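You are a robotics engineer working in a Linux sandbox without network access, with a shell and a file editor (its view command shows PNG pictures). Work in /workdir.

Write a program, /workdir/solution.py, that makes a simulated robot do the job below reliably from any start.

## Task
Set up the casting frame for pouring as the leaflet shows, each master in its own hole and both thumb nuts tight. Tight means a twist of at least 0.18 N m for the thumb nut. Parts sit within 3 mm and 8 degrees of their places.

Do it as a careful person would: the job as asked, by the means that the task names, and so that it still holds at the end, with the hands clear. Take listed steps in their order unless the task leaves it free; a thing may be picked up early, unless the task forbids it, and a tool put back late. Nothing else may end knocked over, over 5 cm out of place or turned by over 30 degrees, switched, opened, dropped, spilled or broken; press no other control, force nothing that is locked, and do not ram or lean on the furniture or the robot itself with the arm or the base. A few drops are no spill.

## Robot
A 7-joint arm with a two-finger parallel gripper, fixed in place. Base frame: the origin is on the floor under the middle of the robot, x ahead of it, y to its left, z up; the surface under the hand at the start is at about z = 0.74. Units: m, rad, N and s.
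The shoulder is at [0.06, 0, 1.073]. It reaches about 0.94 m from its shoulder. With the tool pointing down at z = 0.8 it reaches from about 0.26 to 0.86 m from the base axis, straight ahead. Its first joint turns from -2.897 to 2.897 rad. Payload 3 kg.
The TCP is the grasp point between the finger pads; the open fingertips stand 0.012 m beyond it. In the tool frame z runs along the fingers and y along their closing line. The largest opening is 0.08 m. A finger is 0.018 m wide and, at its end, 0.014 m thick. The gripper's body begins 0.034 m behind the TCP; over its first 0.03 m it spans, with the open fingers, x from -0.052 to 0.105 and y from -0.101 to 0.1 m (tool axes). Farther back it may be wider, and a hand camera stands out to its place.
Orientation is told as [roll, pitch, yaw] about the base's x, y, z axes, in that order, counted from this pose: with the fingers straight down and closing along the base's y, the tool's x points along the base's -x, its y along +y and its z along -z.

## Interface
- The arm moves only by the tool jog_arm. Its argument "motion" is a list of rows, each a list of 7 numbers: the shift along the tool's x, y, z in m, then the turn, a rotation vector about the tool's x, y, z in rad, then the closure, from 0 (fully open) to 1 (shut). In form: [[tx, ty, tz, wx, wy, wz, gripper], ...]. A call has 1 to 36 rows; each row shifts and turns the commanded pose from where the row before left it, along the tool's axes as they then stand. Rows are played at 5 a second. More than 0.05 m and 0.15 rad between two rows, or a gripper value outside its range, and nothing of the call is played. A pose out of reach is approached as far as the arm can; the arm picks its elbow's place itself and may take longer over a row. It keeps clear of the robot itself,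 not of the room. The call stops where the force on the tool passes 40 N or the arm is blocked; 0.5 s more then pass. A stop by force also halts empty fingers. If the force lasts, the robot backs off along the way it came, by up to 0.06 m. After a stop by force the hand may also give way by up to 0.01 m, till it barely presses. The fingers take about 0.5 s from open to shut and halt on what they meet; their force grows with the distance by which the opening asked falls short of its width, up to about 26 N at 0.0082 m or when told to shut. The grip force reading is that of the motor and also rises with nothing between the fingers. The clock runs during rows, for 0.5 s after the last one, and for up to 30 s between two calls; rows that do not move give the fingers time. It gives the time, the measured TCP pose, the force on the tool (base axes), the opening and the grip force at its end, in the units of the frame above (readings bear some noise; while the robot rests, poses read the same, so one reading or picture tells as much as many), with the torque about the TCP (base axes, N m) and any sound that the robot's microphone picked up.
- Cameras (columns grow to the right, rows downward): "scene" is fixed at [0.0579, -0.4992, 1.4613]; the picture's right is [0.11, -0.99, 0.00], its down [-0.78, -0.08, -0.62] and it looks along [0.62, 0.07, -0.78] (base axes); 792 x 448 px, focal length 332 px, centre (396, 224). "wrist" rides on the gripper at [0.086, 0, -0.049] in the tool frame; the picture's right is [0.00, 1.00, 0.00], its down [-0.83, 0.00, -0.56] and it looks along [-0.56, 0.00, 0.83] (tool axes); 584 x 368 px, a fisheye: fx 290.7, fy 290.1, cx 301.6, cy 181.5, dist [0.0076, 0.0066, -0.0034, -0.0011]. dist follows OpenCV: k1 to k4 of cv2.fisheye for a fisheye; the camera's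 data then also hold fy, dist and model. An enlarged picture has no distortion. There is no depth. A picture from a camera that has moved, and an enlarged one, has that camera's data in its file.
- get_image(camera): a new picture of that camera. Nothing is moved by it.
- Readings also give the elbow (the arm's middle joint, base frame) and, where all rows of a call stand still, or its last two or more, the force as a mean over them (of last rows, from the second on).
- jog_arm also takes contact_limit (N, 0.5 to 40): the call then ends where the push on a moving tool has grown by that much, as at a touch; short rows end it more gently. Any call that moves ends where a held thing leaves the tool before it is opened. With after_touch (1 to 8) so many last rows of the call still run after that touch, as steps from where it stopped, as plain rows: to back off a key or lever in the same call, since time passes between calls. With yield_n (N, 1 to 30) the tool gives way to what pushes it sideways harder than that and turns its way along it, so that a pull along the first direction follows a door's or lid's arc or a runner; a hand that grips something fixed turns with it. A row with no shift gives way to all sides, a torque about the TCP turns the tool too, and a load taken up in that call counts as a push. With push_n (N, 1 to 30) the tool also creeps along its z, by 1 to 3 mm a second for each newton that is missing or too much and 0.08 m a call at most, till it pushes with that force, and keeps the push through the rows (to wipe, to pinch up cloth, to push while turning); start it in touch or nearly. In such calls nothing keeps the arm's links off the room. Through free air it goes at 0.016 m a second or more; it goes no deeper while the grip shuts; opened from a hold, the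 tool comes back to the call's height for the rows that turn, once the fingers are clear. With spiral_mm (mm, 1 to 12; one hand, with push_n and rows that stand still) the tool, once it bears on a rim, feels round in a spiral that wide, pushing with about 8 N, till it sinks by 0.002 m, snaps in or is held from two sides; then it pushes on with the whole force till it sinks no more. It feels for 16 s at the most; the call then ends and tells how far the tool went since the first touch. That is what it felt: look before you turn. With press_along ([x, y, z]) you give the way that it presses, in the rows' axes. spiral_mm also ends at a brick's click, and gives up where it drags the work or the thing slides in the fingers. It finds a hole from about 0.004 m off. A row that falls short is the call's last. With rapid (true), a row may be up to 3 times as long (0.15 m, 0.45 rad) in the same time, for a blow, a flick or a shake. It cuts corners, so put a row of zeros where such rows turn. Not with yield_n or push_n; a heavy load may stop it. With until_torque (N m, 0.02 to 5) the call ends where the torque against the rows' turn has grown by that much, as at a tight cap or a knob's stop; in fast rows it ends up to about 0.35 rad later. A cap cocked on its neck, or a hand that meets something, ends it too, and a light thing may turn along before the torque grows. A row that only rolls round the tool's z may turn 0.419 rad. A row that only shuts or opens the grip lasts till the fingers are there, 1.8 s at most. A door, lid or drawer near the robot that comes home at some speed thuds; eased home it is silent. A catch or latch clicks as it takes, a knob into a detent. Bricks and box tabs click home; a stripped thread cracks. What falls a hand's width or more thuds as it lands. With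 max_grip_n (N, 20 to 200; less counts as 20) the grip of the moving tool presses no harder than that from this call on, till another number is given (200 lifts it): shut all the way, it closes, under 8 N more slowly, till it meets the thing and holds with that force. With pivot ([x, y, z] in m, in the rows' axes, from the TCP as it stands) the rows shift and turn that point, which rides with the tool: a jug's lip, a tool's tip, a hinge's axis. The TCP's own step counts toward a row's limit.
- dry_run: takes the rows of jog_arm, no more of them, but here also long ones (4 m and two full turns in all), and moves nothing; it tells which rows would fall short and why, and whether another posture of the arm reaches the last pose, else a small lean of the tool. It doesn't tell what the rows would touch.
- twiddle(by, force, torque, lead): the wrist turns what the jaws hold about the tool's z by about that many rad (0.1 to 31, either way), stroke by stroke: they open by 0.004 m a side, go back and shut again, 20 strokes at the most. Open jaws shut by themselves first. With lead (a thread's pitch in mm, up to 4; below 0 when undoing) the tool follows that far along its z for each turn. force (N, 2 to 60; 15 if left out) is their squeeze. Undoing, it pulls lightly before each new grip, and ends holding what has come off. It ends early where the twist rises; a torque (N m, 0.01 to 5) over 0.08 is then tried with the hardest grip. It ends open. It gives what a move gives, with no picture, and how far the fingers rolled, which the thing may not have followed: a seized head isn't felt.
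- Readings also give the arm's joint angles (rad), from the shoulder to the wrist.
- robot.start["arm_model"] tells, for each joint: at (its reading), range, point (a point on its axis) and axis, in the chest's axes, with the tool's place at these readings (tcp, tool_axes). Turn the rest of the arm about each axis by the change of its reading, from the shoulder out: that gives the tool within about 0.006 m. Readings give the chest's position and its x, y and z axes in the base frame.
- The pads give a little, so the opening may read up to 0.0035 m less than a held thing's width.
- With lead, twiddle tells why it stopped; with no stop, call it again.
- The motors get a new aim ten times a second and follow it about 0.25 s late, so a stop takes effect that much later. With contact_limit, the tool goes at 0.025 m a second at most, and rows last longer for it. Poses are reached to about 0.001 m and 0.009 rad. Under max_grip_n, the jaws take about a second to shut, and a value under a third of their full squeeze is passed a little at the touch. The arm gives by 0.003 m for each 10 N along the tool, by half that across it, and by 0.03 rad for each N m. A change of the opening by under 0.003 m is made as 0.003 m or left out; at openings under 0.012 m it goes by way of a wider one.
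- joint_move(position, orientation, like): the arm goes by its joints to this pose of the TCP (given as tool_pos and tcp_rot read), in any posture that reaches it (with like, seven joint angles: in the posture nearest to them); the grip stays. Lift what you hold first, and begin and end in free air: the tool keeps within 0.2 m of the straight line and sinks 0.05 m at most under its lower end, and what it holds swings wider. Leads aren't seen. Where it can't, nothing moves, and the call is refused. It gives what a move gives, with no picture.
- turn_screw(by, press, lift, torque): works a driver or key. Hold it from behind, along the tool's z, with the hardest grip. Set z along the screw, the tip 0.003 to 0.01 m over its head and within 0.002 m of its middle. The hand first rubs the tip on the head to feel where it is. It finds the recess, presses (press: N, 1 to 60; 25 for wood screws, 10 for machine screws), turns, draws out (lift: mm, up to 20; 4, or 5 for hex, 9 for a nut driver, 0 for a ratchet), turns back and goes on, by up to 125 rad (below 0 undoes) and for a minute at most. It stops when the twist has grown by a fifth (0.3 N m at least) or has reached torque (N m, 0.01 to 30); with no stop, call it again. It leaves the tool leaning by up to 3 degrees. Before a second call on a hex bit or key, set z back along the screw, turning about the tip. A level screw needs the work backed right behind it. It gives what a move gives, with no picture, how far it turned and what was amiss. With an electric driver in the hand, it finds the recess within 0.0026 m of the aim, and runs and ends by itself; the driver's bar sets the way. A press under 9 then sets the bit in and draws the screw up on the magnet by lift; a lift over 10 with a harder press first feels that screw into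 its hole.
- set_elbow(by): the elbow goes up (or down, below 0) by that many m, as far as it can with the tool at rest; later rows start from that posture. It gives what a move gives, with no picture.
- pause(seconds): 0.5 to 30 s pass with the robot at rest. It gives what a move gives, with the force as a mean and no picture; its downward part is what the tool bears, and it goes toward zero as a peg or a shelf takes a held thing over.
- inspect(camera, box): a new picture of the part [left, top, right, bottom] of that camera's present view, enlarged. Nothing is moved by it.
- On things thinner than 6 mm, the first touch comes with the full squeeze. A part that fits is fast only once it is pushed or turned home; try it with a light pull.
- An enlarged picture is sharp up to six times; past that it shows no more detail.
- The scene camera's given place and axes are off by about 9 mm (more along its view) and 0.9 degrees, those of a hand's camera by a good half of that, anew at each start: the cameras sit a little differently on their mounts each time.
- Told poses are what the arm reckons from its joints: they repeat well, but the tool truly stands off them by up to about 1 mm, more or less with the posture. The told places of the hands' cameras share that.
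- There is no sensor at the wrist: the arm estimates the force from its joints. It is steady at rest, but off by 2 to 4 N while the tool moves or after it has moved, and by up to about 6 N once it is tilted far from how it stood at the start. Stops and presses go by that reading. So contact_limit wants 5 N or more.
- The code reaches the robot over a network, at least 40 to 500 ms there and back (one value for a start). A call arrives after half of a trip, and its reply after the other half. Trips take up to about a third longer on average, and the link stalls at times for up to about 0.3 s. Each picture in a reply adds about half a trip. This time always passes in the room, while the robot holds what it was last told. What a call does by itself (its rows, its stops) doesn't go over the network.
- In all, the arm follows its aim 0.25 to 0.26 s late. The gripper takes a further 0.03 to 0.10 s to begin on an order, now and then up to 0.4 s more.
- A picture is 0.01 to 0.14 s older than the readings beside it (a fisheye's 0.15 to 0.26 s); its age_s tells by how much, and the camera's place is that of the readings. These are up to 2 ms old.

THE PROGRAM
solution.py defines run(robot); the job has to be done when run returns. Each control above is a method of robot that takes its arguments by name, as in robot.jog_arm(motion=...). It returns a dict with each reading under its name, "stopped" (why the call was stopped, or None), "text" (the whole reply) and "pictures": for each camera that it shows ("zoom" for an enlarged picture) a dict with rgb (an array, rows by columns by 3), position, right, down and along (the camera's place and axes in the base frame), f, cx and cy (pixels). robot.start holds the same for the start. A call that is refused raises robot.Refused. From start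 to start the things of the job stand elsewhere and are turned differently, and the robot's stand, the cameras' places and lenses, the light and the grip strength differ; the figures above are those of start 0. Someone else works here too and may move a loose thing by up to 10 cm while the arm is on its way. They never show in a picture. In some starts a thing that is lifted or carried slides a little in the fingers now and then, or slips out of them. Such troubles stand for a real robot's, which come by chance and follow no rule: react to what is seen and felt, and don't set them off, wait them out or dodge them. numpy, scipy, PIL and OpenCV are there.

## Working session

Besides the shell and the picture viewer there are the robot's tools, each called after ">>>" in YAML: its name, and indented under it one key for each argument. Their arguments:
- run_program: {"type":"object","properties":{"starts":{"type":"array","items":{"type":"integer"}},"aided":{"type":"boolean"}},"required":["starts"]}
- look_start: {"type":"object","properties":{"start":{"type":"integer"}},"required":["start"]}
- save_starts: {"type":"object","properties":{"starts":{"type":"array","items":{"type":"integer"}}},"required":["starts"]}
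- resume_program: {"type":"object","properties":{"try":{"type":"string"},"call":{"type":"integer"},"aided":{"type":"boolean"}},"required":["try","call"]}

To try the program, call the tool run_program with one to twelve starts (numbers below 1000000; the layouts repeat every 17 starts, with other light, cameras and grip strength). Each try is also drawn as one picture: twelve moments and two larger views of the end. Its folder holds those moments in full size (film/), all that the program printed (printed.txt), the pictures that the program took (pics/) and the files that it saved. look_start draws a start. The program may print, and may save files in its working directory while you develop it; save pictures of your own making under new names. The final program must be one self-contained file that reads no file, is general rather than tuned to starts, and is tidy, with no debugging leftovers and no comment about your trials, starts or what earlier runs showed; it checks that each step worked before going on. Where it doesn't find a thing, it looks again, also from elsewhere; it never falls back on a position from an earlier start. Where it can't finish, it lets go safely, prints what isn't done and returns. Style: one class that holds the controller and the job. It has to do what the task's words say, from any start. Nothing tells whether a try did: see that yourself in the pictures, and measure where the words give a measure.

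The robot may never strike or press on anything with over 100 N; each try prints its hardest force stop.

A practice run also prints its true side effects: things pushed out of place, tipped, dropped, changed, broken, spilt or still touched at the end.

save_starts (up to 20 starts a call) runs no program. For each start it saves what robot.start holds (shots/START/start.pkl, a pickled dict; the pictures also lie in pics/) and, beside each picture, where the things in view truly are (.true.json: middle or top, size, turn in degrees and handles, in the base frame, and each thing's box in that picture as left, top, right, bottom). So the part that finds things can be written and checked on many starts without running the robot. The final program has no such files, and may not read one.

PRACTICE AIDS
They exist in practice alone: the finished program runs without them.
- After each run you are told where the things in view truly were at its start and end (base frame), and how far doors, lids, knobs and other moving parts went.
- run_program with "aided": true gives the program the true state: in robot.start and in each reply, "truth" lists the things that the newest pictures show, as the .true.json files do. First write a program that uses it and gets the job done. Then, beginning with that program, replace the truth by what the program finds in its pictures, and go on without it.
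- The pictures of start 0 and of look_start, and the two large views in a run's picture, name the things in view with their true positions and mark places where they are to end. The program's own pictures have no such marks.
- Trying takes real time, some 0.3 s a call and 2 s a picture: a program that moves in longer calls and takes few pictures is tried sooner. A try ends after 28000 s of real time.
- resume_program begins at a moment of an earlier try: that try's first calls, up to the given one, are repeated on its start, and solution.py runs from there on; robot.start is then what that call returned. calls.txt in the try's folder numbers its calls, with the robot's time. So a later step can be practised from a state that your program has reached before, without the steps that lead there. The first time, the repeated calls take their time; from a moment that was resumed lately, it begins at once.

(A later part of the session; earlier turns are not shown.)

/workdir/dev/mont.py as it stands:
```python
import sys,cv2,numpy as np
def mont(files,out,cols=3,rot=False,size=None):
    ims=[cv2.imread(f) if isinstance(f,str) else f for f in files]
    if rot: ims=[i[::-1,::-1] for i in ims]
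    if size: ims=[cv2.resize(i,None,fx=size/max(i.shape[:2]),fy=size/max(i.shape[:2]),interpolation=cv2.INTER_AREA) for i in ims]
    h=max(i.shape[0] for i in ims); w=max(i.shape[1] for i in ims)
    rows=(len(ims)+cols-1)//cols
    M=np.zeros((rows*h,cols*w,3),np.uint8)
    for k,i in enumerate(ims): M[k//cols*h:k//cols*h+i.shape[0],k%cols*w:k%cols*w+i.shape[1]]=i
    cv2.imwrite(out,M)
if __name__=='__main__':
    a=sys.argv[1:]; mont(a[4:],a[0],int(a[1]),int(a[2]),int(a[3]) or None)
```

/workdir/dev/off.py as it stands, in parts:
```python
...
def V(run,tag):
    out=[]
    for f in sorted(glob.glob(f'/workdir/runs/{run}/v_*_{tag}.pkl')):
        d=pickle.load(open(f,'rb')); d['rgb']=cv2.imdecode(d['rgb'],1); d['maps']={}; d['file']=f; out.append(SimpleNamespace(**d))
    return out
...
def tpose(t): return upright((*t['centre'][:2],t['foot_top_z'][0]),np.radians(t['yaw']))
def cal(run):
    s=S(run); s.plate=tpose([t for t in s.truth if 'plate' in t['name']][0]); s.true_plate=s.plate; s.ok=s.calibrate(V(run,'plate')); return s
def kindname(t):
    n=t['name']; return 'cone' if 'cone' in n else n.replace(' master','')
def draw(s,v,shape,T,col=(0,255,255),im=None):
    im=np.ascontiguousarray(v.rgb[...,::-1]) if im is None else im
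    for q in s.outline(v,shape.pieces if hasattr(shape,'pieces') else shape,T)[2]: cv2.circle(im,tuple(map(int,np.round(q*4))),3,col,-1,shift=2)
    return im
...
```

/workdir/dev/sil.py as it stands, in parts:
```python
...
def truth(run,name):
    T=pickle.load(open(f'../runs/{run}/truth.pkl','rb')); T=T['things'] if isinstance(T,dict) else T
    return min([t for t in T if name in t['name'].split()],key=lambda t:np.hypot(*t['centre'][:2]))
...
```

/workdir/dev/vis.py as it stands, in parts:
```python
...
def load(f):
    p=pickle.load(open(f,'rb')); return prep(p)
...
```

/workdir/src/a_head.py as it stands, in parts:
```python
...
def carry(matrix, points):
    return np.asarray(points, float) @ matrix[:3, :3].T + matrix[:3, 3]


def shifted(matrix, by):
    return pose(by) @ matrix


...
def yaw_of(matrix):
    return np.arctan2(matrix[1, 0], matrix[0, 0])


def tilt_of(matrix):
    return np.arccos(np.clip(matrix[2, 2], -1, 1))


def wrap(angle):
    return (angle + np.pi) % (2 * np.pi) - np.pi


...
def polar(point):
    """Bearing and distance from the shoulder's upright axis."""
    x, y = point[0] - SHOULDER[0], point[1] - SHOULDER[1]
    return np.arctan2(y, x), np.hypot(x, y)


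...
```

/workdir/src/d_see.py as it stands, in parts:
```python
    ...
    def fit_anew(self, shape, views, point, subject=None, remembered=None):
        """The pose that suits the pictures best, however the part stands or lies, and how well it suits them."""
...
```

```bash
cd /workdir && cat dev/off.py dev/collect.py dev/t9.py dev/pv.py
```

```text
import os; os.environ['OPENBLAS_NUM_THREADS']='1'
import glob,pickle,time,sys
exec(compile(''.join(open(f).read() for f in sorted(glob.glob('/workdir/src/*.py'))),'core','exec'),globals())
np.set_printoptions(precision=2,suppress=True,linewidth=180)
def V(run,tag):
    out=[]
    for f in sorted(glob.glob(f'/workdir/runs/{run}/v_*_{tag}.pkl')):
        d=pickle.load(open(f,'rb')); d['rgb']=cv2.imdecode(d['rgb'],1); d['maps']={}; d['file']=f; out.append(SimpleNamespace(**d))
    return out
def S(run):
    class R: start=pickle.load(open(f'/workdir/runs/{run}/start.pkl','rb'))
    s=FrameSetter(R); s.balance(V(run,'survey')); s.truth=pickle.load(open(f'/workdir/runs/{run}/truth.pkl','rb')); return s
def tpose(t): return upright((*t['centre'][:2],t['foot_top_z'][0]),np.radians(t['yaw']))
def cal(run):
    s=S(run); s.plate=tpose([t for t in s.truth if 'plate' in t['name']][0]); s.true_plate=s.plate; s.ok=s.calibrate(V(run,'plate')); return s
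def kindname(t):
    n=t['name']; return 'cone' if 'cone' in n else n.replace(' master','')
def draw(s,v,shape,T,col=(0,255,255),im=None):
    im=np.ascontiguousarray(v.rgb[...,::-1]) if im is None else im
    for q in s.outline(v,shape.pieces if hasattr(shape,'pieces') else shape,T)[2]: cv2.circle(im,tuple(map(int,np.round(q*4))),3,col,-1,shift=2)
    return im
from mont import mont

import pickle,time
def dump(v,tag,n=[0]):
    n[0]+=1; d=dict(vars(v)); d['maps']={}; d['rgb']=cv2.imencode('.png',v.rgb)[1]; d['tag']=tag
    pickle.dump(d,open(f'v_{n[0]:03d}_{tag}.pkl','wb'))
def run(robot):
    s=FrameSetter(robot); t0=time.time()
    T={(t['name'],tuple(t['centre'])):t for t in robot.start['truth']}
    devs=[]
    def travel(goal):
        a,b=to_course(s.tool()),to_course(goal)
        n=int(max(1,np.ceil(max(abs(b[0]-a[0])*max(a[1],b[1])+norm((b-a)[1:3]),(abs(b[5]-a[5]+b[0]-a[0])+norm((b-a)[3:5]))/3.2)/0.042)))
        far=abs(b[0]-a[0])>0.25 and max(a[1],b[1])>0.65
        path=[]
        for f in np.arange(1,n+1)/n:
            c=a+(b-a)*f
            if far: c[1]-=min(0.1,0.3*np.sin(np.pi*f))
            path.append(from_course(c))
        st=s.jog(path,rest=2); e=inverse(goal)@s.tool()
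        q,ok=s.postures([goal])
        devs.append([norm(e[:3,3])*1e3,norm(turn_of(e))*1e3,*(np.array(s.reading['joint angles'])-q[0])])
        if st or devs[-1][0]>3: print('travel',st,np.round(b,2),np.round(devs[-1],2),s.reading['joint angles'])
    def view_pose(P,d,side,pitch):
        az=polar(P)[0]; R=upright((0,0,0),az+side)@pose(turn=(0,pitch,0))@FINGERS_DOWN
        c=R@CAMERA; return shifted(R,P-d*c[:3,2]-c[:3,3])
    pl=[t for t in T.values() if 'plate' in t['name']][0]; C=np.array([*pl['centre'][:2],0.756]); az0=polar(C)[0]
    pickle.dump({k:v for k,v in robot.start.items()},open('start.pkl','wb'))
    for a in np.radians([40,20,0,-20,-40]):
        travel(from_course([az0+a,0.5,0.99,0,0.15,0])); r=robot.get_image(camera='wrist'); dump(s.make_view(r['pictures']['wrist']),'survey')
        for t in r['truth']: T.setdefault((t['name'],tuple(t['centre'])),t)
    pickle.dump(list(T.values()),open('truth.pkl','wb'))
    for side,pitch,d in [(-1.5,0.15,.26),(-0.7,0.5,.27),(0,-0.15,.28),(0.7,0.3,.27),(1.6,0.1,.26),(2.6,0.45,.27)]:
        g=view_pose(C,d,side,pitch)
        if s.postures([g])[1][0]: travel(g); dump(s.snap(C,0.14),'plate')
    for k,t in enumerate(sorted(T.values(),key=lambda t:polar(t['centre'])[0])):
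        if 'plate' in t['name']: continue
        P=np.array(t['centre']); big=t['size'][0]>0.1; nm=t['name'].split()[0 if 'master' in t['name'] or 'wall' in t['name'] else 1]
        for opts in ([(0,-0.25),(0,-0.45),(0,-0.6)],[(1.0,0.1),(0.8,-0.1),(0.6,-0.3),(0.4,-0.5)],[(-1.0,0.1),(-0.8,-0.1),(-0.6,-0.3),(-0.4,-0.5)]):
            G=[view_pose(P,d,*o) for o in opts for d in(0.24,0.3)]; ok=s.postures(G)[1]
            G=[g for g,o in zip(G,ok) if o and g[2,3]>0.875 and (g@CAMERA)[2,3]>0.9 and (polar(g[:3,3])[1]<0.76 or abs(polar(P)[0]-az0)>0.35)]
            if G: travel(G[0]); dump(s.snap(P,t['size'][0]*0.6 if big else 0.045),f'{k}{nm}')
    g=from_course([az0,0.6,0.98,0,-0.3,0]); travel(g); dump(s.snap(SHOULDER+0.86*heading(az0)+0.83*UP,0.2),'leaflet'); dump(s.snap(),'leafletfull')
    d=np.abs(devs); print('dev med',np.median(d,0).round(2),'max',d.max(0).round(2),'real',time.time()-t0)
from off import *
for run in sys.argv[1:]:
    t0=time.time(); s=cal(run); vs=V(run,'plate')
    e=inverse(s.true_plate)@s.plate
    print(run,s.ok,'mount',s.mount[:3,3]*1e3,turn_of(s.mount)*1e3,'plate',e[:3,3]*1e3,turn_of(e)*1e3,'t',round(time.time()-t0,1))
    ims=[]
    for v in vs:
        p,a,m=s.fit_plate([v],s.plate); e=inverse(s.plate)@p; print('   ',round(a,2),e[:3,3]*1e3,turn_of(e)[2]*1e3,len(m[0].points),m[0].tried)
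        im=np.ascontiguousarray(v.rgb[...,::-1]); r=s.misfit(m,p); im[s.cover(v,None)>0]//=2
        for q,x in zip(m[0].edges,r): cv2.circle(im,tuple(map(int,np.round(q*4))),4,(0,255,0) if abs(x)<4e-4 else (0,0,255),-1,shift=2)
        ims.append(im)
    mont(ims,'../m.png',3,True)
import sys,pickle,glob,cv2,numpy as np
from mont import mont
def pv(out,cols,size,pats,rot=True):
    fs=[f for p in pats for f in sorted(glob.glob(p))]
    mont([np.ascontiguousarray(cv2.imdecode(pickle.load(open(f,'rb'))['rgb'],1)[...,::-1]) for f in fs],out,cols,rot,size); print(len(fs))
if __name__=='__main__':
    a=sys.argv[1:]; pv(a[0],int(a[1]),int(a[2]) or None,a[3:])
```

```bash
cd /workdir && cat dev/mont.py dev/exp1.py && ls runs/011_start24 | head -80 && python3 -c "
import pickle
for t in pickle.load(open('runs/011_start24/truth.pkl','rb')): print(t)
"
```

```text
import sys,cv2,numpy as np
def mont(files,out,cols=3,rot=False,size=None):
    ims=[cv2.imread(f) if isinstance(f,str) else f for f in files]
    if rot: ims=[i[::-1,::-1] for i in ims]
    if size: ims=[cv2.resize(i,None,fx=size/max(i.shape[:2]),fy=size/max(i.shape[:2]),interpolation=cv2.INTER_AREA) for i in ims]
    h=max(i.shape[0] for i in ims); w=max(i.shape[1] for i in ims)
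    rows=(len(ims)+cols-1)//cols
    M=np.zeros((rows*h,cols*w,3),np.uint8)
    for k,i in enumerate(ims): M[k//cols*h:k//cols*h+i.shape[0],k%cols*w:k%cols*w+i.shape[1]]=i
    cv2.imwrite(out,M)
if __name__=='__main__':
    a=sys.argv[1:]; mont(a[4:],a[0],int(a[1]),int(a[2]),int(a[3]) or None)
def Rz(a): return Rot.from_rotvec([0,0,a]).as_matrix()
OFF={'cat':(2,1.5),'rabbit':(0,2),'penguin':(0,.5),'owl':(0,-.7),'mushroom':(.5,0),'pawn':(0,0),'cone':(0,0)}
def run(robot):
    b=B(robot); log=b.log; b.log=lambda *a:None
    T=robot.start['truth']; pickle.dump(T,open('truth.pkl','wb'))
    def get(n,T=T): return [t for t in T if n in t['name'].split()]
    def tell(n,near):
        r=robot.get_image(camera='wrist'); c=get(n,r['truth'])
        if c:
            t=min(c,key=lambda t:np.linalg.norm(np.array(t['centre'][:2])-near[:2])); print('   truth',t['name'],t['centre'],t['yaw'],t['tilt'],t['foot_top_z'])
        b.save(r['pictures']['wrist'],'full')
    def fine(p,R):
        b.go(p,R); b.settle()
        for i in range(3):
            if np.linalg.norm(b.p-p)<2e-4: break
            b.go(p,R); b.settle()
    def width(w,**kw): b.grip(float(np.clip(1-w/0.08,0,1)),**kw)
    C=np.array([0.638,-0.043,0.756]); py=np.radians(-88); Rp=Rz(py)
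    def wrap(a): return (a+np.pi)%(2*np.pi)-np.pi
    cones=sorted(get('cone'),key=lambda t:t['centre'][0])
    plan=[(cones[0],'cone',54,20,0,19,20),(get('pawn')[0],'pawn',18,20,0,47,15),(get('mushroom')[0],'mushroom',-18,20,0,41,26),(get('penguin')[0],'penguin',-54,20,0,30,20),
          (cones[1],'cone',-54,-20,np.pi/2,19,20),(get('owl')[0],'owl',-18,-20,np.pi/2,47,21),(get('cat')[0],'cat',18,-20,np.pi/2,46,14),(get('rabbit')[0],'rabbit',54,-20,np.pi/2,35,11)]
    for t,n,hx,hy,rel,h,w in plan:
        y=np.radians(t['yaw']); P=np.array([*t['centre'][:2],0.74])-Rz(y)@[*OFF[n],0]*1e-3
        az=np.arctan2(P[1],P[0])
        if n in('cone','pawn'): y=az-np.pi/2-(rel and np.pi/2)
        opts=[(wrap(y+rel+k*np.pi),wrap(py+rel+k*np.pi)) for k in(0,1)]
        g,e=min(opts,key=lambda o:max(abs(wrap(o[0]-az)),abs(o[1])))
        if n=='cone': g=az
        cy={'cat':-3.4,'rabbit':-4.6,'owl':-.9}.get(n,0)*1e-3
        G=P+Rz(y)@[0,cy,h*1e-3]
        print('==',n,np.degrees([g,e]).round())
        width(0.05)
        if not b.visit(G+[0,0,0.06],down(g),0.93): print('unreachable'); continue
        b.shot('pre_'+n,P+[0,0,0.03],80)
        fine(G,down(g)); b.shot('at_'+n,P+[0,0,0.03],110)
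        b.grip(1,max_grip_n=20); b.settle(); log('gripped'); b.shot('in_'+n,P+[0,0,0.03],110); tell(n,P)
        b.go(G+[0,0,0.03]); b.go([*G[:2],0.93]); log('lifted')
        H=C+Rp@[hx*1e-3,hy*1e-3,0]; E=H+Rp@[0,cy,h*1e-3-0.006]
        b.visit(E+[0,0,0.05],down(e),0.93); b.shot('held_'+n,b.p-[0,0,h*1e-3-0.03],110); tell(n,H)
        fine(E+[0,0,0.009],down(e)); b.shot('over_'+n,b.p-[0,0,h*1e-3-0.02],110); log('over'); 
        b.go(E-[0,0,0.002],step=0.002,contact_limit=6); log('down dz %.1f'%((b.p[2]-E[2])*1e3)); tell(n,H)
        width(b.last['width']+0.007); b.settle(); log('open')
        b.go([*b.p[:2],0.84]); tell(n,H); b.go([*b.p[:2],0.93])
    L=sorted(get('long'),key=lambda t:t['centre'][0]); S=sorted(get('short'),key=lambda t:t['centre'][0])
    for t,n,x,y,e in[(L[0],'long',0,45.5,py),(L[1],'long',0,-45.5,py),(S[0],'short',79.5,0,py+np.pi/2),(S[1],'short',-79.5,0,py+np.pi/2)]:
        print('==',n)
        G=np.array([*t['centre'][:2],0.815]); g=np.radians(t['yaw'])
        width(0.025); b.visit(G+[0,0,0.04],down(g),0.93); b.shot('pre_'+n,box=[120,0,480,360]); fine(G,down(g))
        b.grip(1,max_grip_n=200); b.settle(); log('gripped')
        b.go(G+[0,0,0.03],step=0.01); log('up'); b.go([*G[:2],0.94]); tell(n,G)
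        E=C+Rp@[x*1e-3,y*1e-3,0]; E[2]=0.817
        top=0.008 if n=='long' else 0.072
        b.visit(E+[0,0,0.11],down(e),0.94); tell(n,E)
        fine(E+[0,0,top+0.004],down(e)); tell(n,E); log('over')
        b.go(E-[0,0,0.003],step=0.003,contact_limit=8); log('down dz %.1f'%((b.p[2]-E[2])*1e3)); tell(n,E)
        width(0.025); b.settle(); b.go([*b.p[:2],0.94]); tell(n,E)
    t=get('bar')[0]; print('== bar')
    G=np.array([*t['centre'][:2],0.7535]); g=wrap(np.radians(t['yaw'])+np.pi)
    width(0.045); b.visit(G+[0,0,0.04],down(g),0.93); b.shot('pre_bar',box=[120,0,480,360]); fine(G,down(g)); b.grip(1); b.settle(); log('gripped')
    b.go([*G[:2],0.93]); E=np.array([*C[:2],0.82+0.0135]); b.visit(E+[0,0,0.05],down(py),0.93); tell('bar',E)
    fine(E+[0,0,0.031],down(py)); tell('bar',E)
    b.go(E-[0,0,0.003],step=0.003,contact_limit=8); log('down dz %.1f'%((b.p[2]-E[2])*1e3)); tell('bar',E)
    width(0.04); b.settle(); b.go([*b.p[:2],0.94]); tell('bar',E)
    for t,x in zip(get('nut'),(-109,109)):
        print('== nut')
        G=np.array([*t['centre'][:2],0.755]); g=np.arctan2(G[1],G[0])
        width(0.05); b.visit(G+[0,0,0.04],down(g),0.93); b.shot('pre_nut',G,80); fine(G,down(g)); b.grip(1,max_grip_n=25); b.settle(); log('gripped')
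        b.go([*G[:2],0.93]); E=C+Rp@[x*1e-3,0,0]; E[2]=0.847+0.015
        b.visit(E+[0,0,0.03],down(0),0.93); b.shot('held_nut',b.p-[0,0,0.02],110); fine(E+[0,0,0.004],down(0)); b.shot('over_nut',b.p-[0,0,0.02],110)
        b.go(E-[0,0,0.012],step=0.002,contact_limit=6); log('down dz %.1f'%((b.p[2]-E[2])*1e3)); tell('nut',E)
        for i in range(4):
            b.last=robot.twiddle(by=31,force=15,torque=0.25,lead=1.25); log('tw'); print(b.last['text']); tell('nut',E)
        width(0.05); b.go([*b.p[:2],0.94]); tell('nut',E)
calls.txt
film
film.png
pics
printed.txt
solution.py
start.pkl
truth.pkl
v_001_survey.pkl
v_002_survey.pkl
v_003_survey.pkl
v_004_survey.pkl
v_005_survey.pkl
v_006_plate.pkl
v_007_plate.pkl
v_008_plate.pkl
v_009_plate.pkl
v_010_plate.pkl
v_011_plate.pkl
v_012_0owl.pkl
v_013_0owl.pkl
v_014_0owl.pkl
v_015_1mushroom.pkl
v_016_1mushroom.pkl
v_017_1mushroom.pkl
v_018_2cone.pkl
v_019_2cone.pkl
v_020_2cone.pkl
v_021_3bar.pkl
v_022_3bar.pkl
v_023_3bar.pkl
v_024_4penguin.pkl
v_025_4penguin.pkl
v_026_4penguin.pkl
v_027_5cone.pkl
v_028_5cone.pkl
v_029_5cone.pkl
v_030_6nut.pkl
v_031_6nut.pkl
v_032_6nut.pkl
v_033_7cat.pkl
v_034_7cat.pkl
v_035_8rabbit.pkl
v_036_8rabbit.pkl
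v_037_8rabbit.pkl
v_038_10nut.pkl
v_039_10nut.pkl
v_040_10nut.pkl
v_041_11pawn.pkl
v_042_11pawn.pkl
v_043_11pawn.pkl
v_044_12long.pkl
v_045_12long.pkl
v_046_12long.pkl
v_047_13long.pkl
v_048_13long.pkl
v_049_13long.pkl
v_050_14short.pkl
v_051_14short.pkl
v_052_14short.pkl
v_053_15short.pkl
v_054_15short.pkl
v_055_15short.pkl
v_056_leaflet.pkl
v_057_leafletfull.pkl
{'name': 'casting plate', 'centre': [0.656, -0.209, 0.794], 'size': [0.244, 0.14, 0.107], 'yaw': -94.0, 'tilt': 0, 'foot_top_z': [0.74, 0.847]}
{'name': 'locating cone', 'centre': [0.449, -0.32, 0.754], 'size': [0.02, 0.02, 0.028], 'yaw': 143.0, 'tilt': 0, 'foot_top_z': [0.74, 0.768]}
{'name': 'owl master', 'centre': [0.437, -0.471, 0.77], 'size': [0.027, 0.023, 0.059], 'yaw': -94.0, 'tilt': 0, 'foot_top_z': [0.74, 0.799]}
{'name': 'cat master', 'centre': [0.468, -0.193, 0.768], 'size': [0.024, 0.023, 0.056], 'yaw': -139.0, 'tilt': 0, 'foot_top_z': [0.74, 0.796]}
{'name': 'rabbit master', 'centre': [0.808, -0.281, 0.767], 'size': [0.02, 0.027, 0.053], 'yaw': -177.0, 'tilt': 0, 'foot_top_z': [0.74, 0.793]}
{'name': 'penguin master', 'centre': [0.721, -0.37, 0.767], 'size': [0.031, 0.027, 0.054], 'yaw': -4.0, 'tilt': 0, 'foot_top_z': [0.74, 0.794]}
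{'name': 'mushroom master', 'centre': [0.668, -0.599, 0.752], 'size': [0.027, 0.026, 0.049], 'yaw': -73.0, 'tilt': 86, 'foot_top_z': [0.735, 0.769]}
{'name': 'pawn master', 'centre': [0.799, -0.13, 0.769], 'size': [0.025, 0.025, 0.059], 'yaw': -44.0, 'tilt': 0, 'foot_top_z': [0.74, 0.799]}
{'name': 'locating cone', 'centre': [0.805, -0.383, 0.754], 'size': [0.02, 0.02, 0.028], 'yaw': 156.0, 'tilt': 0, 'foot_top_z': [0.74, 0.768]}
{'name': 'long wall', 'centre': [0.689, 0.101, 0.782], 'size': [0.19, 0.006, 0.072], 'yaw': -125.0, 'tilt': 0, 'foot_top_z': [0.746, 0.818]}
{'name': 'short wall', 'centre': [0.61, 0.157, 0.782], 'size': [0.122, 0.006, 0.072], 'yaw': -125.0, 'tilt': 0, 'foot_top_z': [0.746, 0.818]}
{'name': 'long wall', 'centre': [0.728, 0.073, 0.782], 'size': [0.19, 0.006, 0.072], 'yaw': -125.0, 'tilt': 0, 'foot_top_z': [0.746, 0.818]}
{'name': 'short wall', 'centre': [0.649, 0.129, 0.782], 'size': [0.122, 0.006, 0.072], 'yaw': -125.0, 'tilt': 0, 'foot_top_z': [0.746, 0.818]}
{'name': 'clamp bar', 'centre': [0.734, -0.531, 0.746], 'size': [0.238, 0.02, 0.012], 'yaw': -105.0, 'tilt': 0, 'foot_top_z': [0.74, 0.752]}
{'name': 'thumb nut', 'centre': [0.803, -0.214, 0.747], 'size': [0.03, 0.03, 0.014], 'yaw': 35.0, 'tilt': 0, 'foot_top_z': [0.74, 0.754]}
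{'name': 'thumb nut', 'centre': [0.532, -0.242, 0.747], 'size': [0.03, 0.03, 0.014], 'yaw': -161.0, 'tilt': 0, 'foot_top_z': [0.74, 0.754]}
```

View /workdir/start0/pics/000_scene.png

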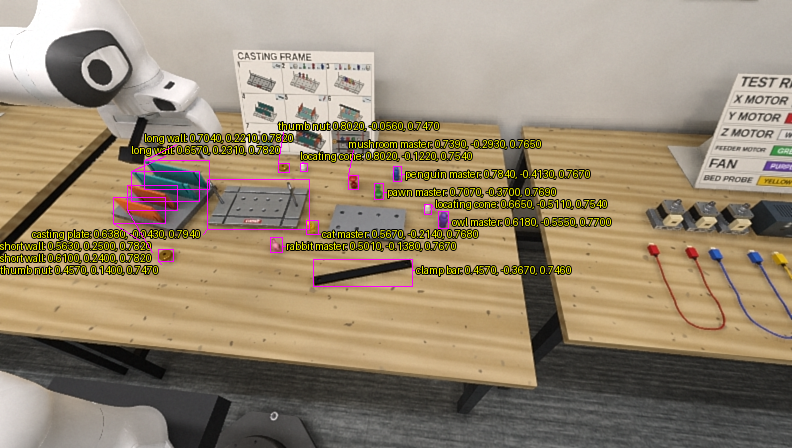

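```bash
cd /workdir/dev && python3 pv.py ../m.png 3 0 '../runs/011_start24/v_*survey.pkl' '../runs/011_start24/v_*leafletfull.pkl' && python3 pv.py ../m2.png 8 220 '../runs/011_start24/v_01[2-9]*.pkl' '../runs/011_start24/v_0[2-5]*.pkl'
```

```text
6
46
```

View /workdir/m.png

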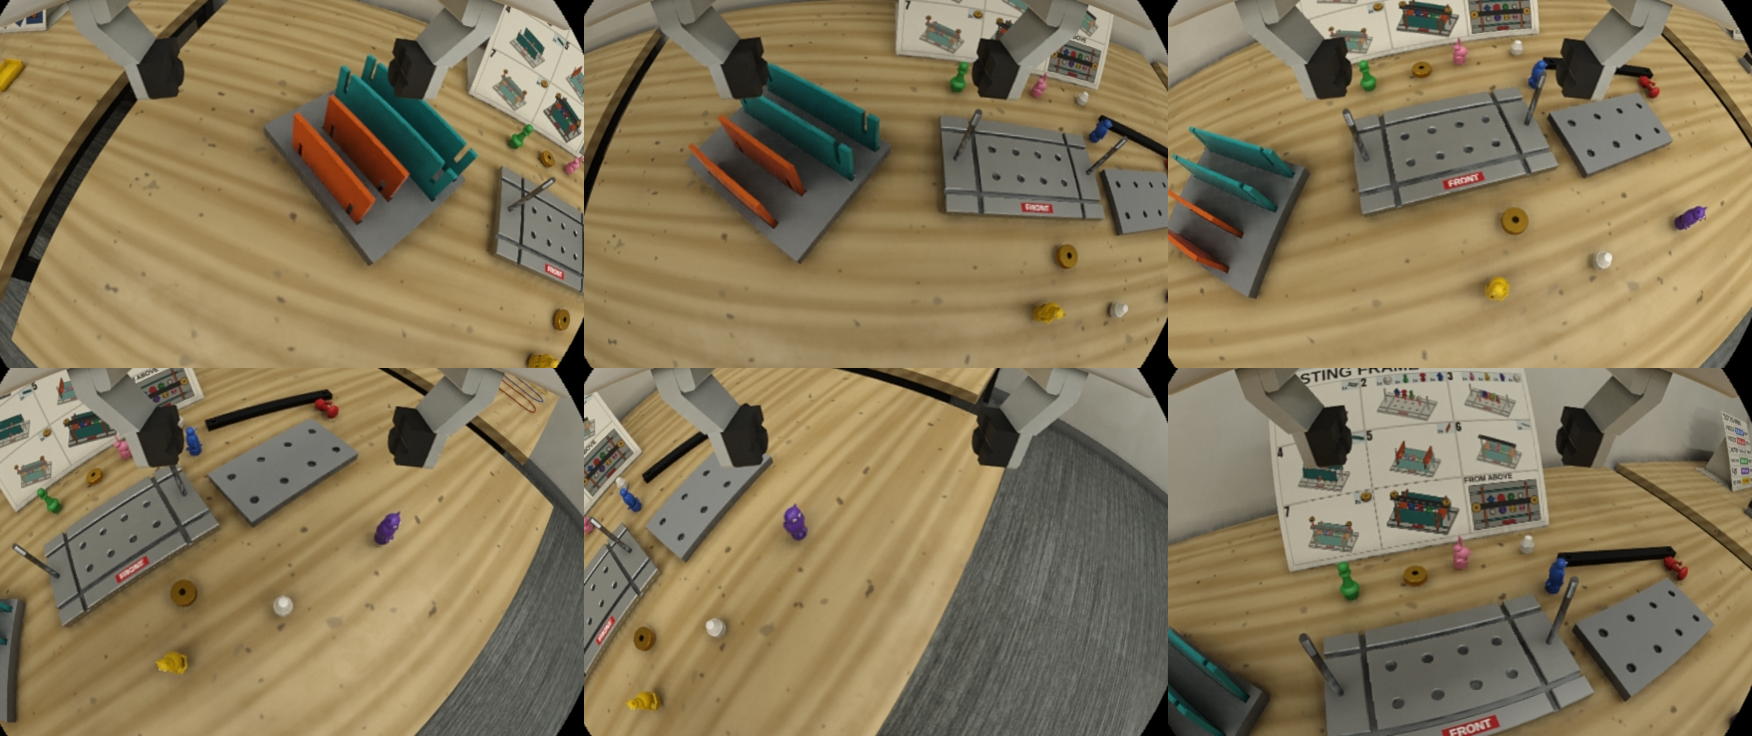

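View /workdir/m2.png

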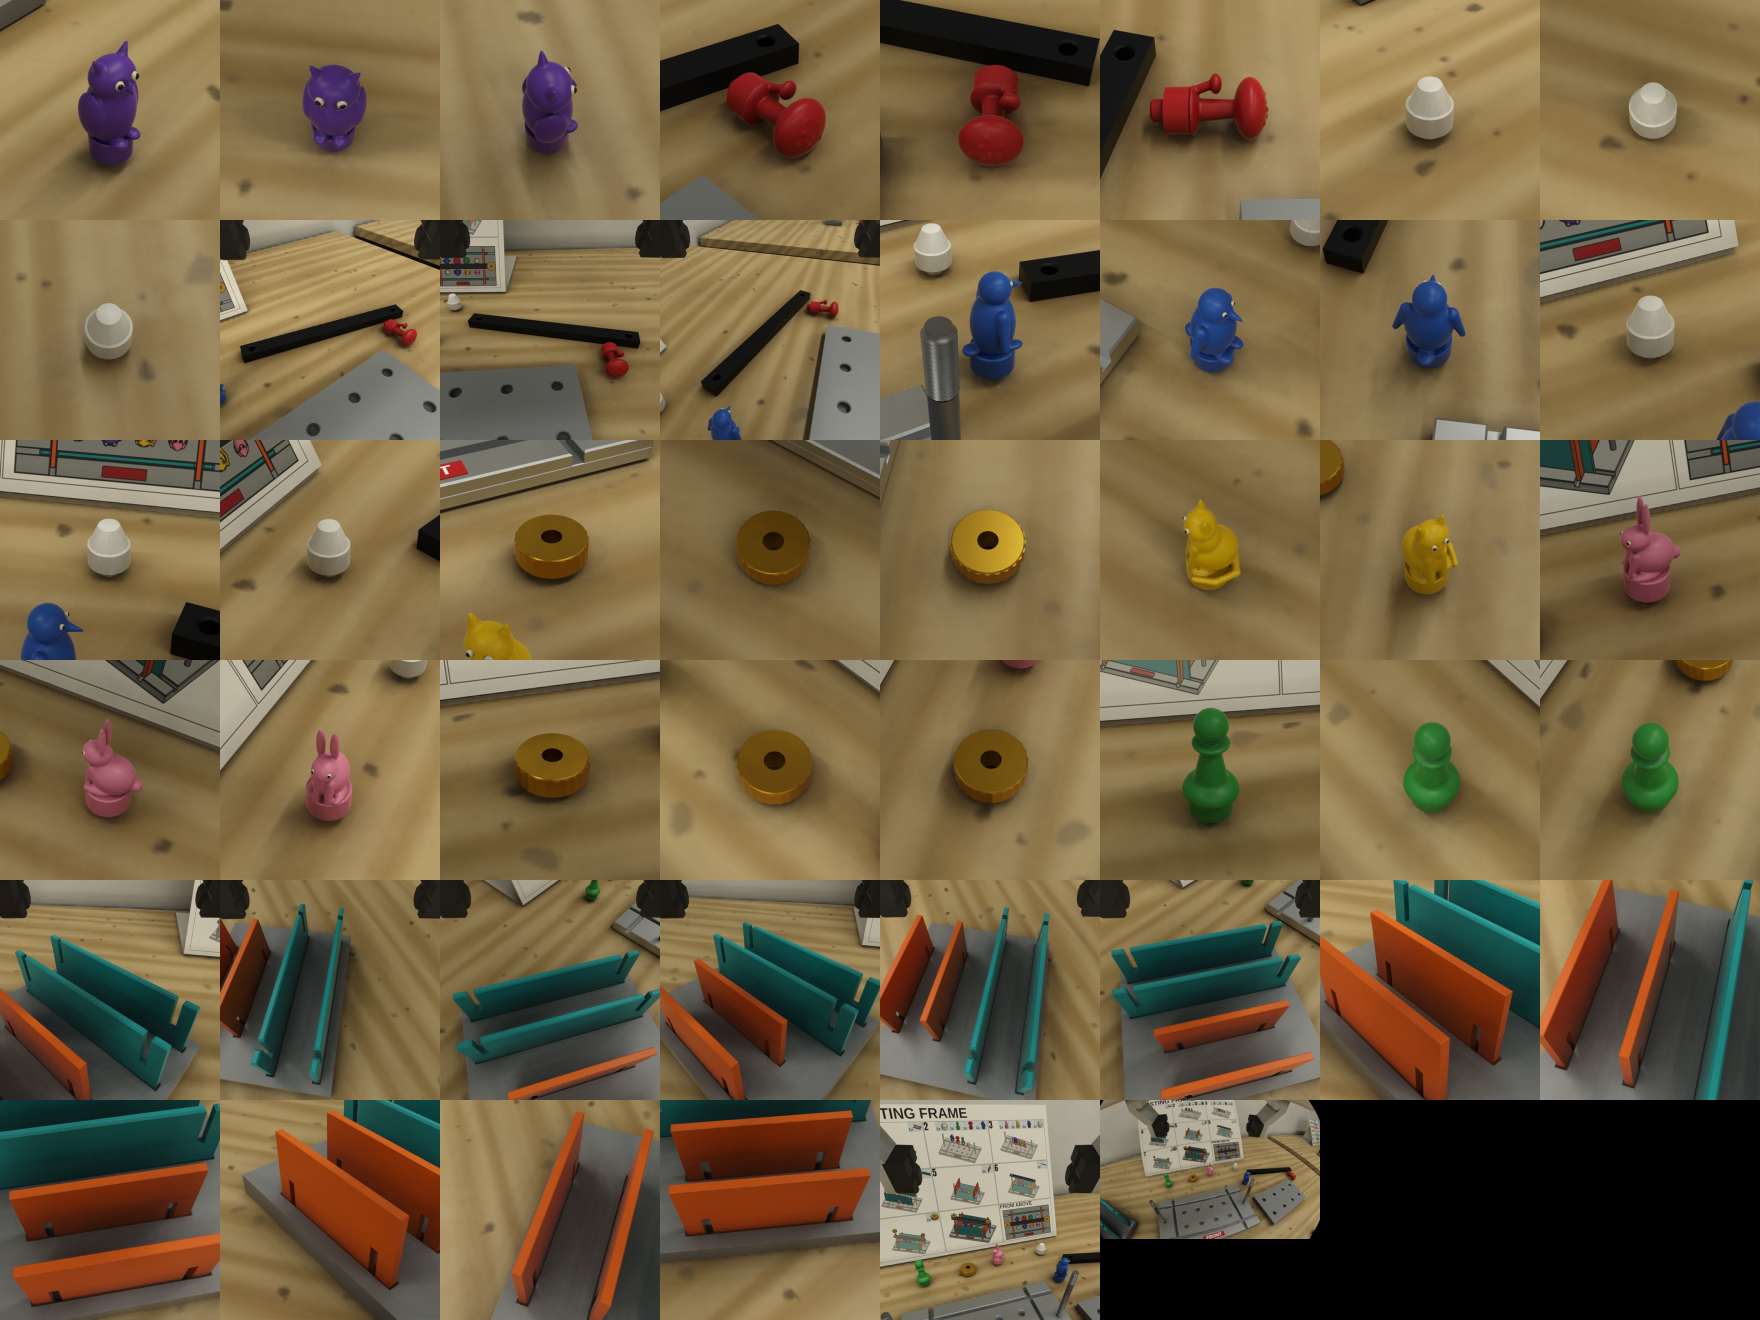

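```bash
cd /workdir/dev && cat > t10.py <<'E'
from off import *
for run in sys.argv[1:]:
    s=cal(run); ims=[]
    for k,t in enumerate(sorted(s.truth,key=lambda t:polar(t['centre'])[0])):
        if 'plate' in t['name'] or 'holder' in t['name']: continue
        vs=V(run,f'{k}[a-z]*'); K=KINDS[kindname(t)]
        if not vs: continue
        t0=time.time()
        P=np.array(t['centre'])+[0.004,-0.004,0]
        rem=None if K.family in('master','nut') else shifted(tpose(t),[0.004,-0.004,0])
        T,sc=s.fit_anew(K,vs,P,None,rem)
        c=K.corners; mid=carry(T,(c.max(0)+c.min(0))/2)
        print(f"{t['name']:18s} sc {sc:.2f} err",(mid-t['centre'])*1e3,'dyaw %.1f'%np.degrees(wrap(yaw_of(T)-np.radians(t['yaw']))),'tilt %.1f'%np.degrees(tilt_of(T)),t['tilt'],'t %.1f'%(time.time()-t0))
        ims+=[draw(s,v,K,T) for v in vs]
    mont(ims,f'../m_{run}.png',8,True,240)
E
python3 t10.py 011_start24 011_start36
```

```text
owl master         sc 0.94 err [ 0.37 -0.85 -0.75] dyaw -0.4 tilt 0.1 0 t 1.0
mushroom master    sc 0.86 err [ 0.18 -0.68 -0.57] dyaw 4.4 tilt 84.3 86 t 0.8
locating cone      sc 0.88 err [ 0.91 -0.31 -0.2 ] dyaw -126.2 tilt 0.0 0 t 0.3
clamp bar          sc 0.91 err [ 0.54 -0.57 -0.56] dyaw -0.3 tilt 0.0 0 t 0.1
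penguin master     sc 0.85 err [ 0.8  -0.91 -0.16] dyaw -0.1 tilt 0.1 0 t 0.9
locating cone      sc 0.81 err [ 0.91  0.29 -0.28] dyaw -167.1 tilt 0.0 0 t 0.3
thumb nut          sc 0.86 err [ 0.98 -0.43 -0.2 ] dyaw -33.7 tilt 0.0 0 t 0.3
cat master         sc 0.80 err [ 0.76 -1.1  -0.66] dyaw 1.7 tilt 0.0 0 t 0.7
rabbit master      sc 0.86 err [ 0.55 -0.15 -0.73] dyaw 0.3 tilt 0.0 0 t 1.0
thumb nut          sc 0.86 err [ 0.66 -0.81 -0.27] dyaw -22.9 tilt 0.0 0 t 0.3
pawn master        sc 0.91 err [ 0.46 -0.12  0.09] dyaw 56.2 tilt 0.0 0 t 0.4
long wall          sc 0.53 err [ 2.52 -0.88 -0.35] dyaw -0.3 tilt 4.2 0 t 0.1
long wall          sc 0.53 err [ 2.46 -0.84  0.18] dyaw -0.3 tilt 4.1 0 t 0.1
short wall         sc 0.59 err [ 3.15 -1.81 -0.99] dyaw -0.3 tilt 4.4 0 t 0.1
short wall         sc 0.61 err [ 3.12 -1.68 -0.73] dyaw -0.3 tilt 4.5 0 t 0.1
locating cone      sc 0.92 err [ 0.66 -0.19 -0.23] dyaw 152.1 tilt 0.0 0 t 0.3
cat master         sc 0.89 err [ 0.87  0.39 -0.5 ] dyaw -0.2 tilt 0.0 0 t 1.1
mushroom master    sc 0.82 err [ 0.54  0.05 -1.09] dyaw 1.4 tilt 0.1 0 t 0.8
clamp bar          sc 0.95 err [ 0.45 -0.64 -0.29] dyaw -0.3 tilt 0.1 0 t 0.1
rabbit master      sc 0.86 err [ 0.93  0.04 -0.47] dyaw 0.5 tilt 0.1 0 t 0.9
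owl master         sc 0.95 err [ 0.84  0.32 -0.6 ] dyaw -0.3 tilt 0.1 0 t 0.9
locating cone      sc 0.85 err [ 1.   -0.5  -0.05] dyaw 1.6 tilt 0.0 0 t 0.3
pawn master        sc 0.94 err [ 0.91 -0.14  0.27] dyaw -131.6 tilt 0.0 0 t 0.4
penguin master     sc 0.90 err [ 0.84 -0.11  0.05] dyaw 0.4 tilt 0.0 0 t 0.7
thumb nut          sc 0.91 err [ 1.36 -0.32 -0.02] dyaw 27.6 tilt 0.0 0 t 0.3
thumb nut          sc 0.88 err [ 0.91  0.3  -0.19] dyaw 105.6 tilt 0.0 0 t 0.3
long wall          sc 0.51 err [3.2  0.2  0.04] dyaw -0.7 tilt 4.7 0 t 0.1
long wall          sc 0.47 err [ 4.22 -0.8  -3.64] dyaw -2.0 tilt 4.0 0 t 0.1
short wall         sc 0.70 err [ 2.93  0.25 -0.76] dyaw -0.6 tilt 3.5 0 t 0.1
short wall         sc 0.77 err [ 1.27  0.2  -0.23] dyaw -0.7 tilt 1.0 0 t 0.1
```

View /workdir/m_011_start24.png

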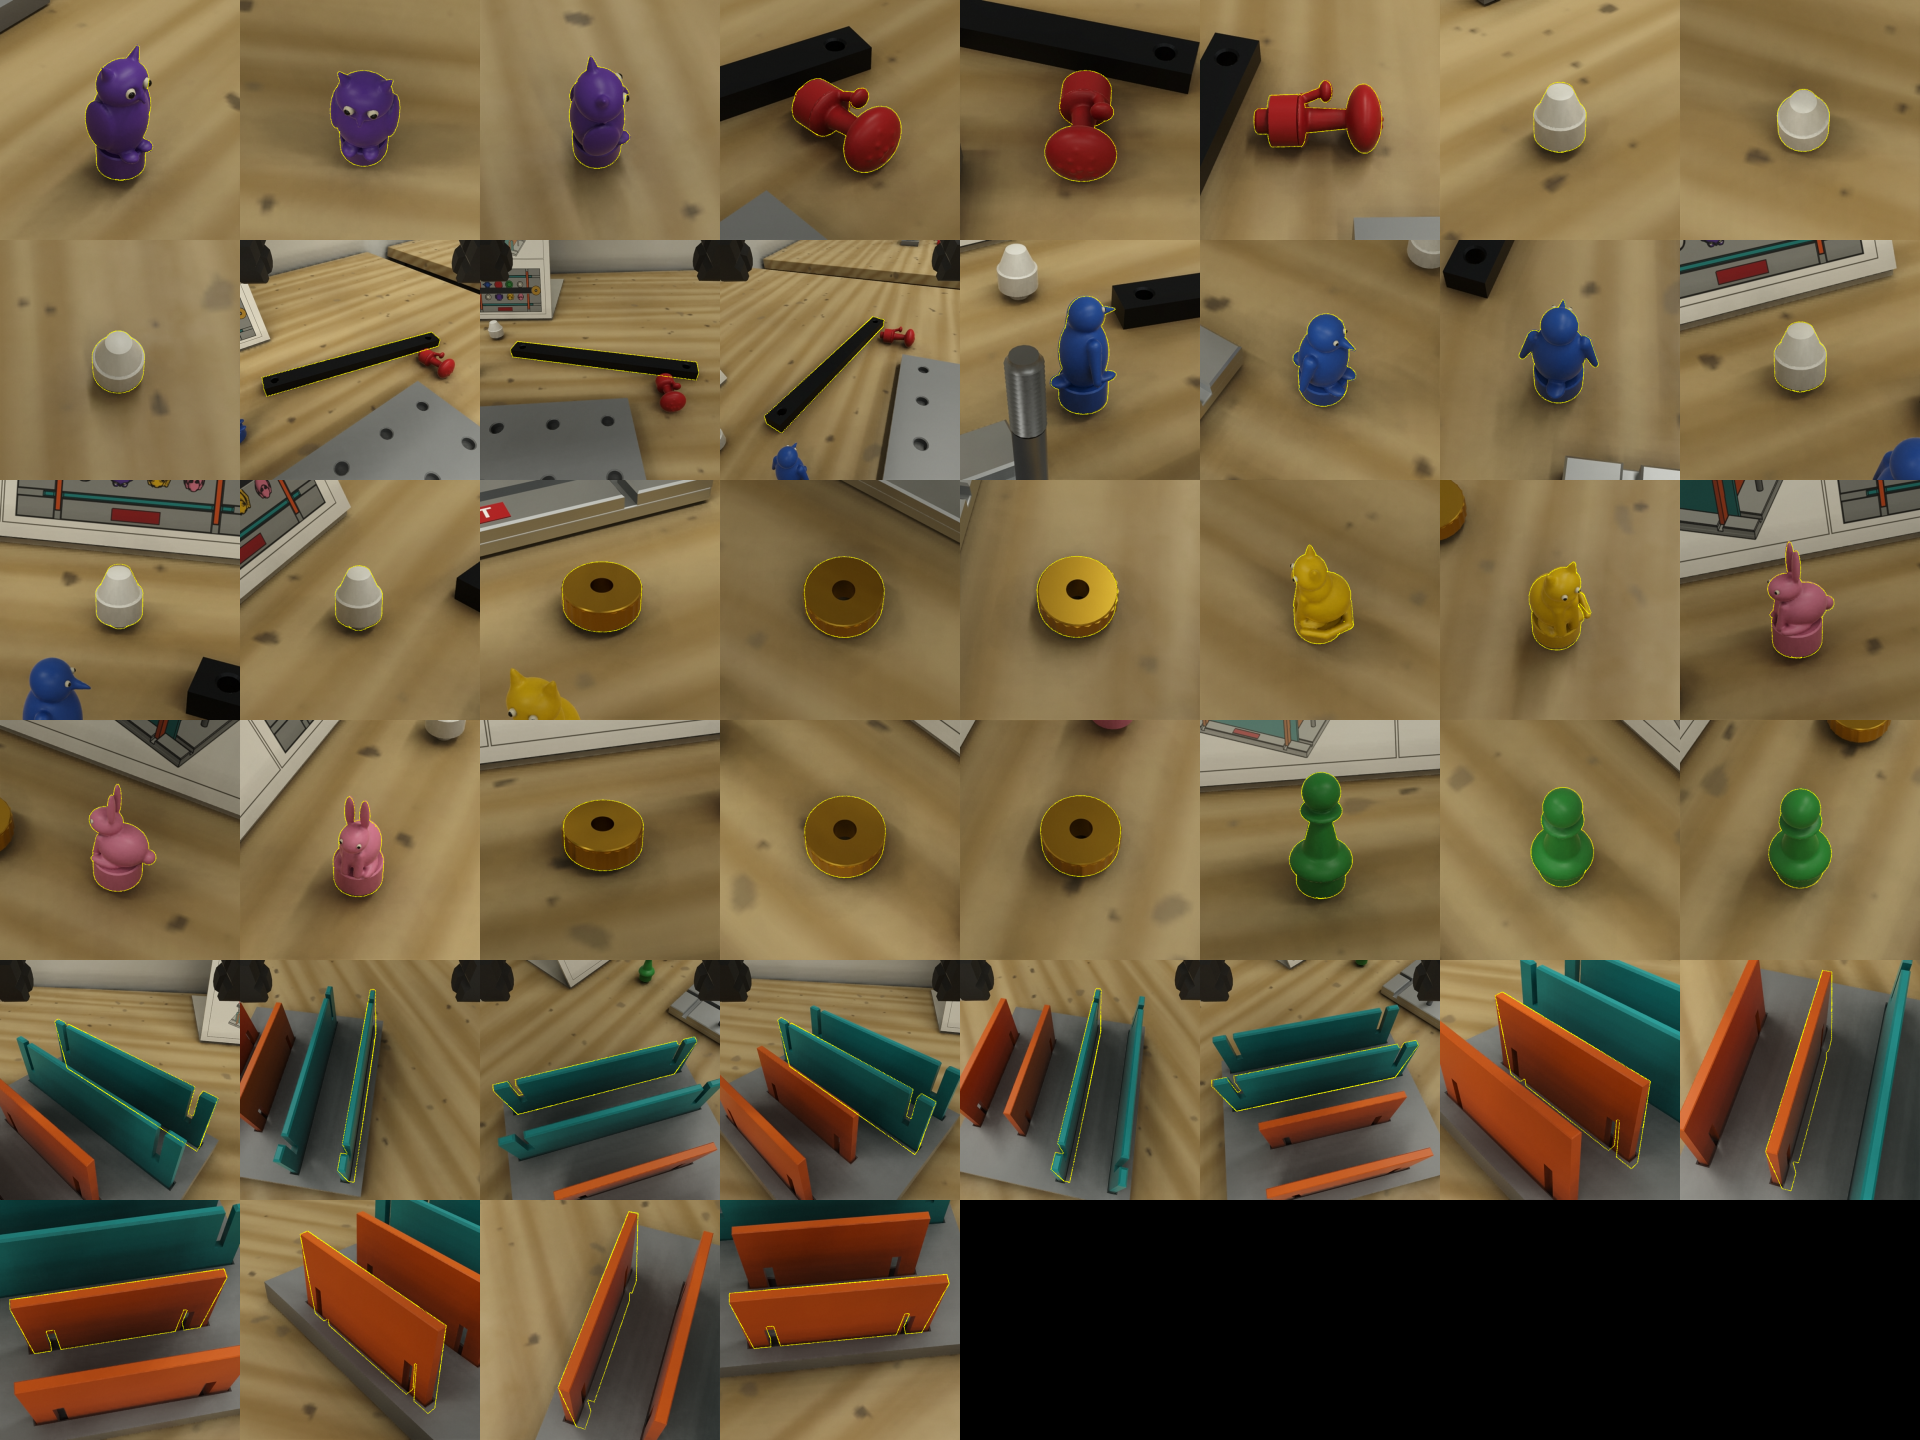

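```bash
cd /workdir/dev && cat > t11.py <<'E'
from off import *
import json
for k in range(17):
    st=pickle.load(open(f'../shots/{k}/start.pkl','rb'))
    T={}
    for f in glob.glob(f'../shots/{k}/pics/*.true.json'):
        d=json.load(open(f)); d=d if isinstance(d,list) else d.get('things',d)
        for t in d: T[(t['name'],tuple(t.get('centre',t.get('top'))))]=t
    pl=[t for t in T.values() if 'plate' in t['name']]
    az=[np.degrees(polar(t['centre'])[0]) for t in T.values()]
    print(k,np.round(st['tool_pos'],2),'az %.0f'%np.degrees(polar(st['tool_pos'])[0]),np.round(st['tcp_rot'],2),'plate az',[round(np.degrees(polar(t['centre'])[0])) for t in pl],len(T),'az range %.0f %.0f'%(min(az),max(az)),set(t['name'] for t in T.values())-set(n+' master' for n in KINDS)-set(KINDS)-{'locating cone','casting plate'})
print(st['arm_model']['range'])
E
python3 t11.py; grep -n -A3 "tw" ../runs/010_start0/printed.txt | cut -c1-420 | head -30; python3 pv.py ../m.png 2 0 '../runs/011_start24/v_*leaflet.pkl' '../runs/011_start36/v_*leaflet*.pkl' '../runs/011_start24/v_046*.pkl'
```

```text
0 [ 0.54 -0.01  1.03] az -1 [0. 0. 0.] plate az [-4] 16 az range -45 26 set()
1 [0.47 0.29 1.1 ] az 35 [0. 0. 0.] plate az [-9] 16 az range -44 18 set()
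2 [0.38 0.3  1.06] az 43 [ 0.  0. -0.] plate az [-10] 16 az range -45 27 set()
3 [ 0.41 -0.03  1.1 ] az -5 [0. 0. 0.] plate az [-9] 16 az range -41 18 set()
4 [ 0.41 -0.26  1.08] az -37 [ 0.  0. -0.] plate az [0] 16 az range -34 31 set()
5 [ 0.48 -0.18  1.1 ] az -23 [ 0. -0. -0.] plate az [1] 16 az range -38 35 set()
6 [ 0.37 -0.31  1.11] az -45 [-0.  0.  0.] plate az [-7] 16 az range -48 22 set()
7 [0.4  0.09 1.13] az 15 [0. 0. 0.] plate az [-19] 16 az range -51 16 set()
8 [0.31 0.47 1.11] az 62 [0. 0. 0.] plate az [47] 16 az range 7 78 set()
9 [0.48 0.18 1.03] az 24 [0. 0. 0.] plate az [-11] 16 az range -52 17 set()
10 [0.43 0.16 1.05] az 23 [0. 0. 0.] plate az [1] 16 az range -39 37 set()
11 [0.39 0.13 1.07] az 22 [ 0.  0. -0.] plate az [16] 16 az range -26 40 set()
12 [ 0.48 -0.05  1.05] az -7 [ 0.  0. -0.] plate az [-1] 16 az range -44 27 set()
13 [ 0.43 -0.21  1.1 ] az -30 [ 0.  0. -0.] plate az [-2] 16 az range -39 26 set()
14 [0.48 0.04 1.13] az 5 [ 0. -0.  0.] plate az [-3] 16 az range -44 31 set()
15 [0.48 0.1  1.04] az 14 [0. 0. 0.] plate az [-7] 16 az range -45 18 set()
16 [0.38 0.01 1.13] az 1 [ 0. -0.  0.] plate az [53] 16 az range 11 79 set()
[[-2.86234, 2.86234], [-1.72788, 1.72788], [-2.86234, 2.86234], [0.10472, 3.03687], [-2.86234, 2.86234], [-0.57596, 3.12414], [-3.64774, 2.07694]]
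116:tw -> 479.5 [0.635, 0.0661, 0.8709] [-0.005, 0.002, -2.281] F [-0.4, 0.5, -0.1] T [-0.15, -0.03, 0.0] w 0.0449 0.1 None []
117-time_s: 479.5
118-tool_pos: [0.635, 0.0661, 0.8709]
119-tcp_rot: [-0.005, 0.002, -2.281]
--
133:tw -> 540.5 [0.631, 0.0657, 0.8709] [-0.009, 0.012, -2.29] F [-0.6, 0.1, -0.3] T [0.1, -0.11, 0.0] w 0.0449 0.1 None []
134-time_s: 540.5
135-tool_pos: [0.631, 0.0657, 0.8709]
136-tcp_rot: [-0.009, 0.012, -2.29]
--
150:tw -> 558.3 [0.6302, 0.0663, 0.8709] [0.009, -0.007, 0.85] F [-1.0, -0.4, 0.5] T [0.07, -0.28, -0.24] w 0.0 10.9 the grip shut on nothing []
151-time_s: 558.3
152-tool_pos: [0.6302, 0.0663, 0.8709]
153-tcp_rot: [0.009, -0.007, 0.85]
--
169:tw -> 560.5 [0.6302, 0.0663, 0.8709] [0.009, -0.007, 0.85] F [-0.9, -0.4, 0.8] T [0.06, -0.25, -0.24] w 0.0 10.7 the jaws are shut, and hold nothing []
170-time_s: 560.5
171-tool_pos: [0.6302, 0.0663, 0.8709]
172-tcp_rot: [0.009, -0.007, 0.85]
--
192:tw -> 653.5 [0.6413, -0.1514, 0.8513] [-0.012, 0.0, -2.634] F [1.3, 0.8, -0.1] T [-0.09, 0.17, -0.09] w 0.0449 0.1 None []
193-time_s: 653.5
194-tool_pos: [0.6413, -0.1514, 0.8513]
195-tcp_rot: [-0.012, 0.0, -2.634]
--
209:tw -> 712.7 [0.64, -0.1513, 0.8483] [0.0, 0.004, -2.637] F [0.3, 0.4, 0.2] T [-0.01, -0.2, -0.15] w 0.0447 0.1 None []
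210-time_s: 712.7
211-tool_pos: [0.64, -0.1513, 0.8483]
212-tcp_rot: [0.0, 0.004, -2.637]
--
4
```

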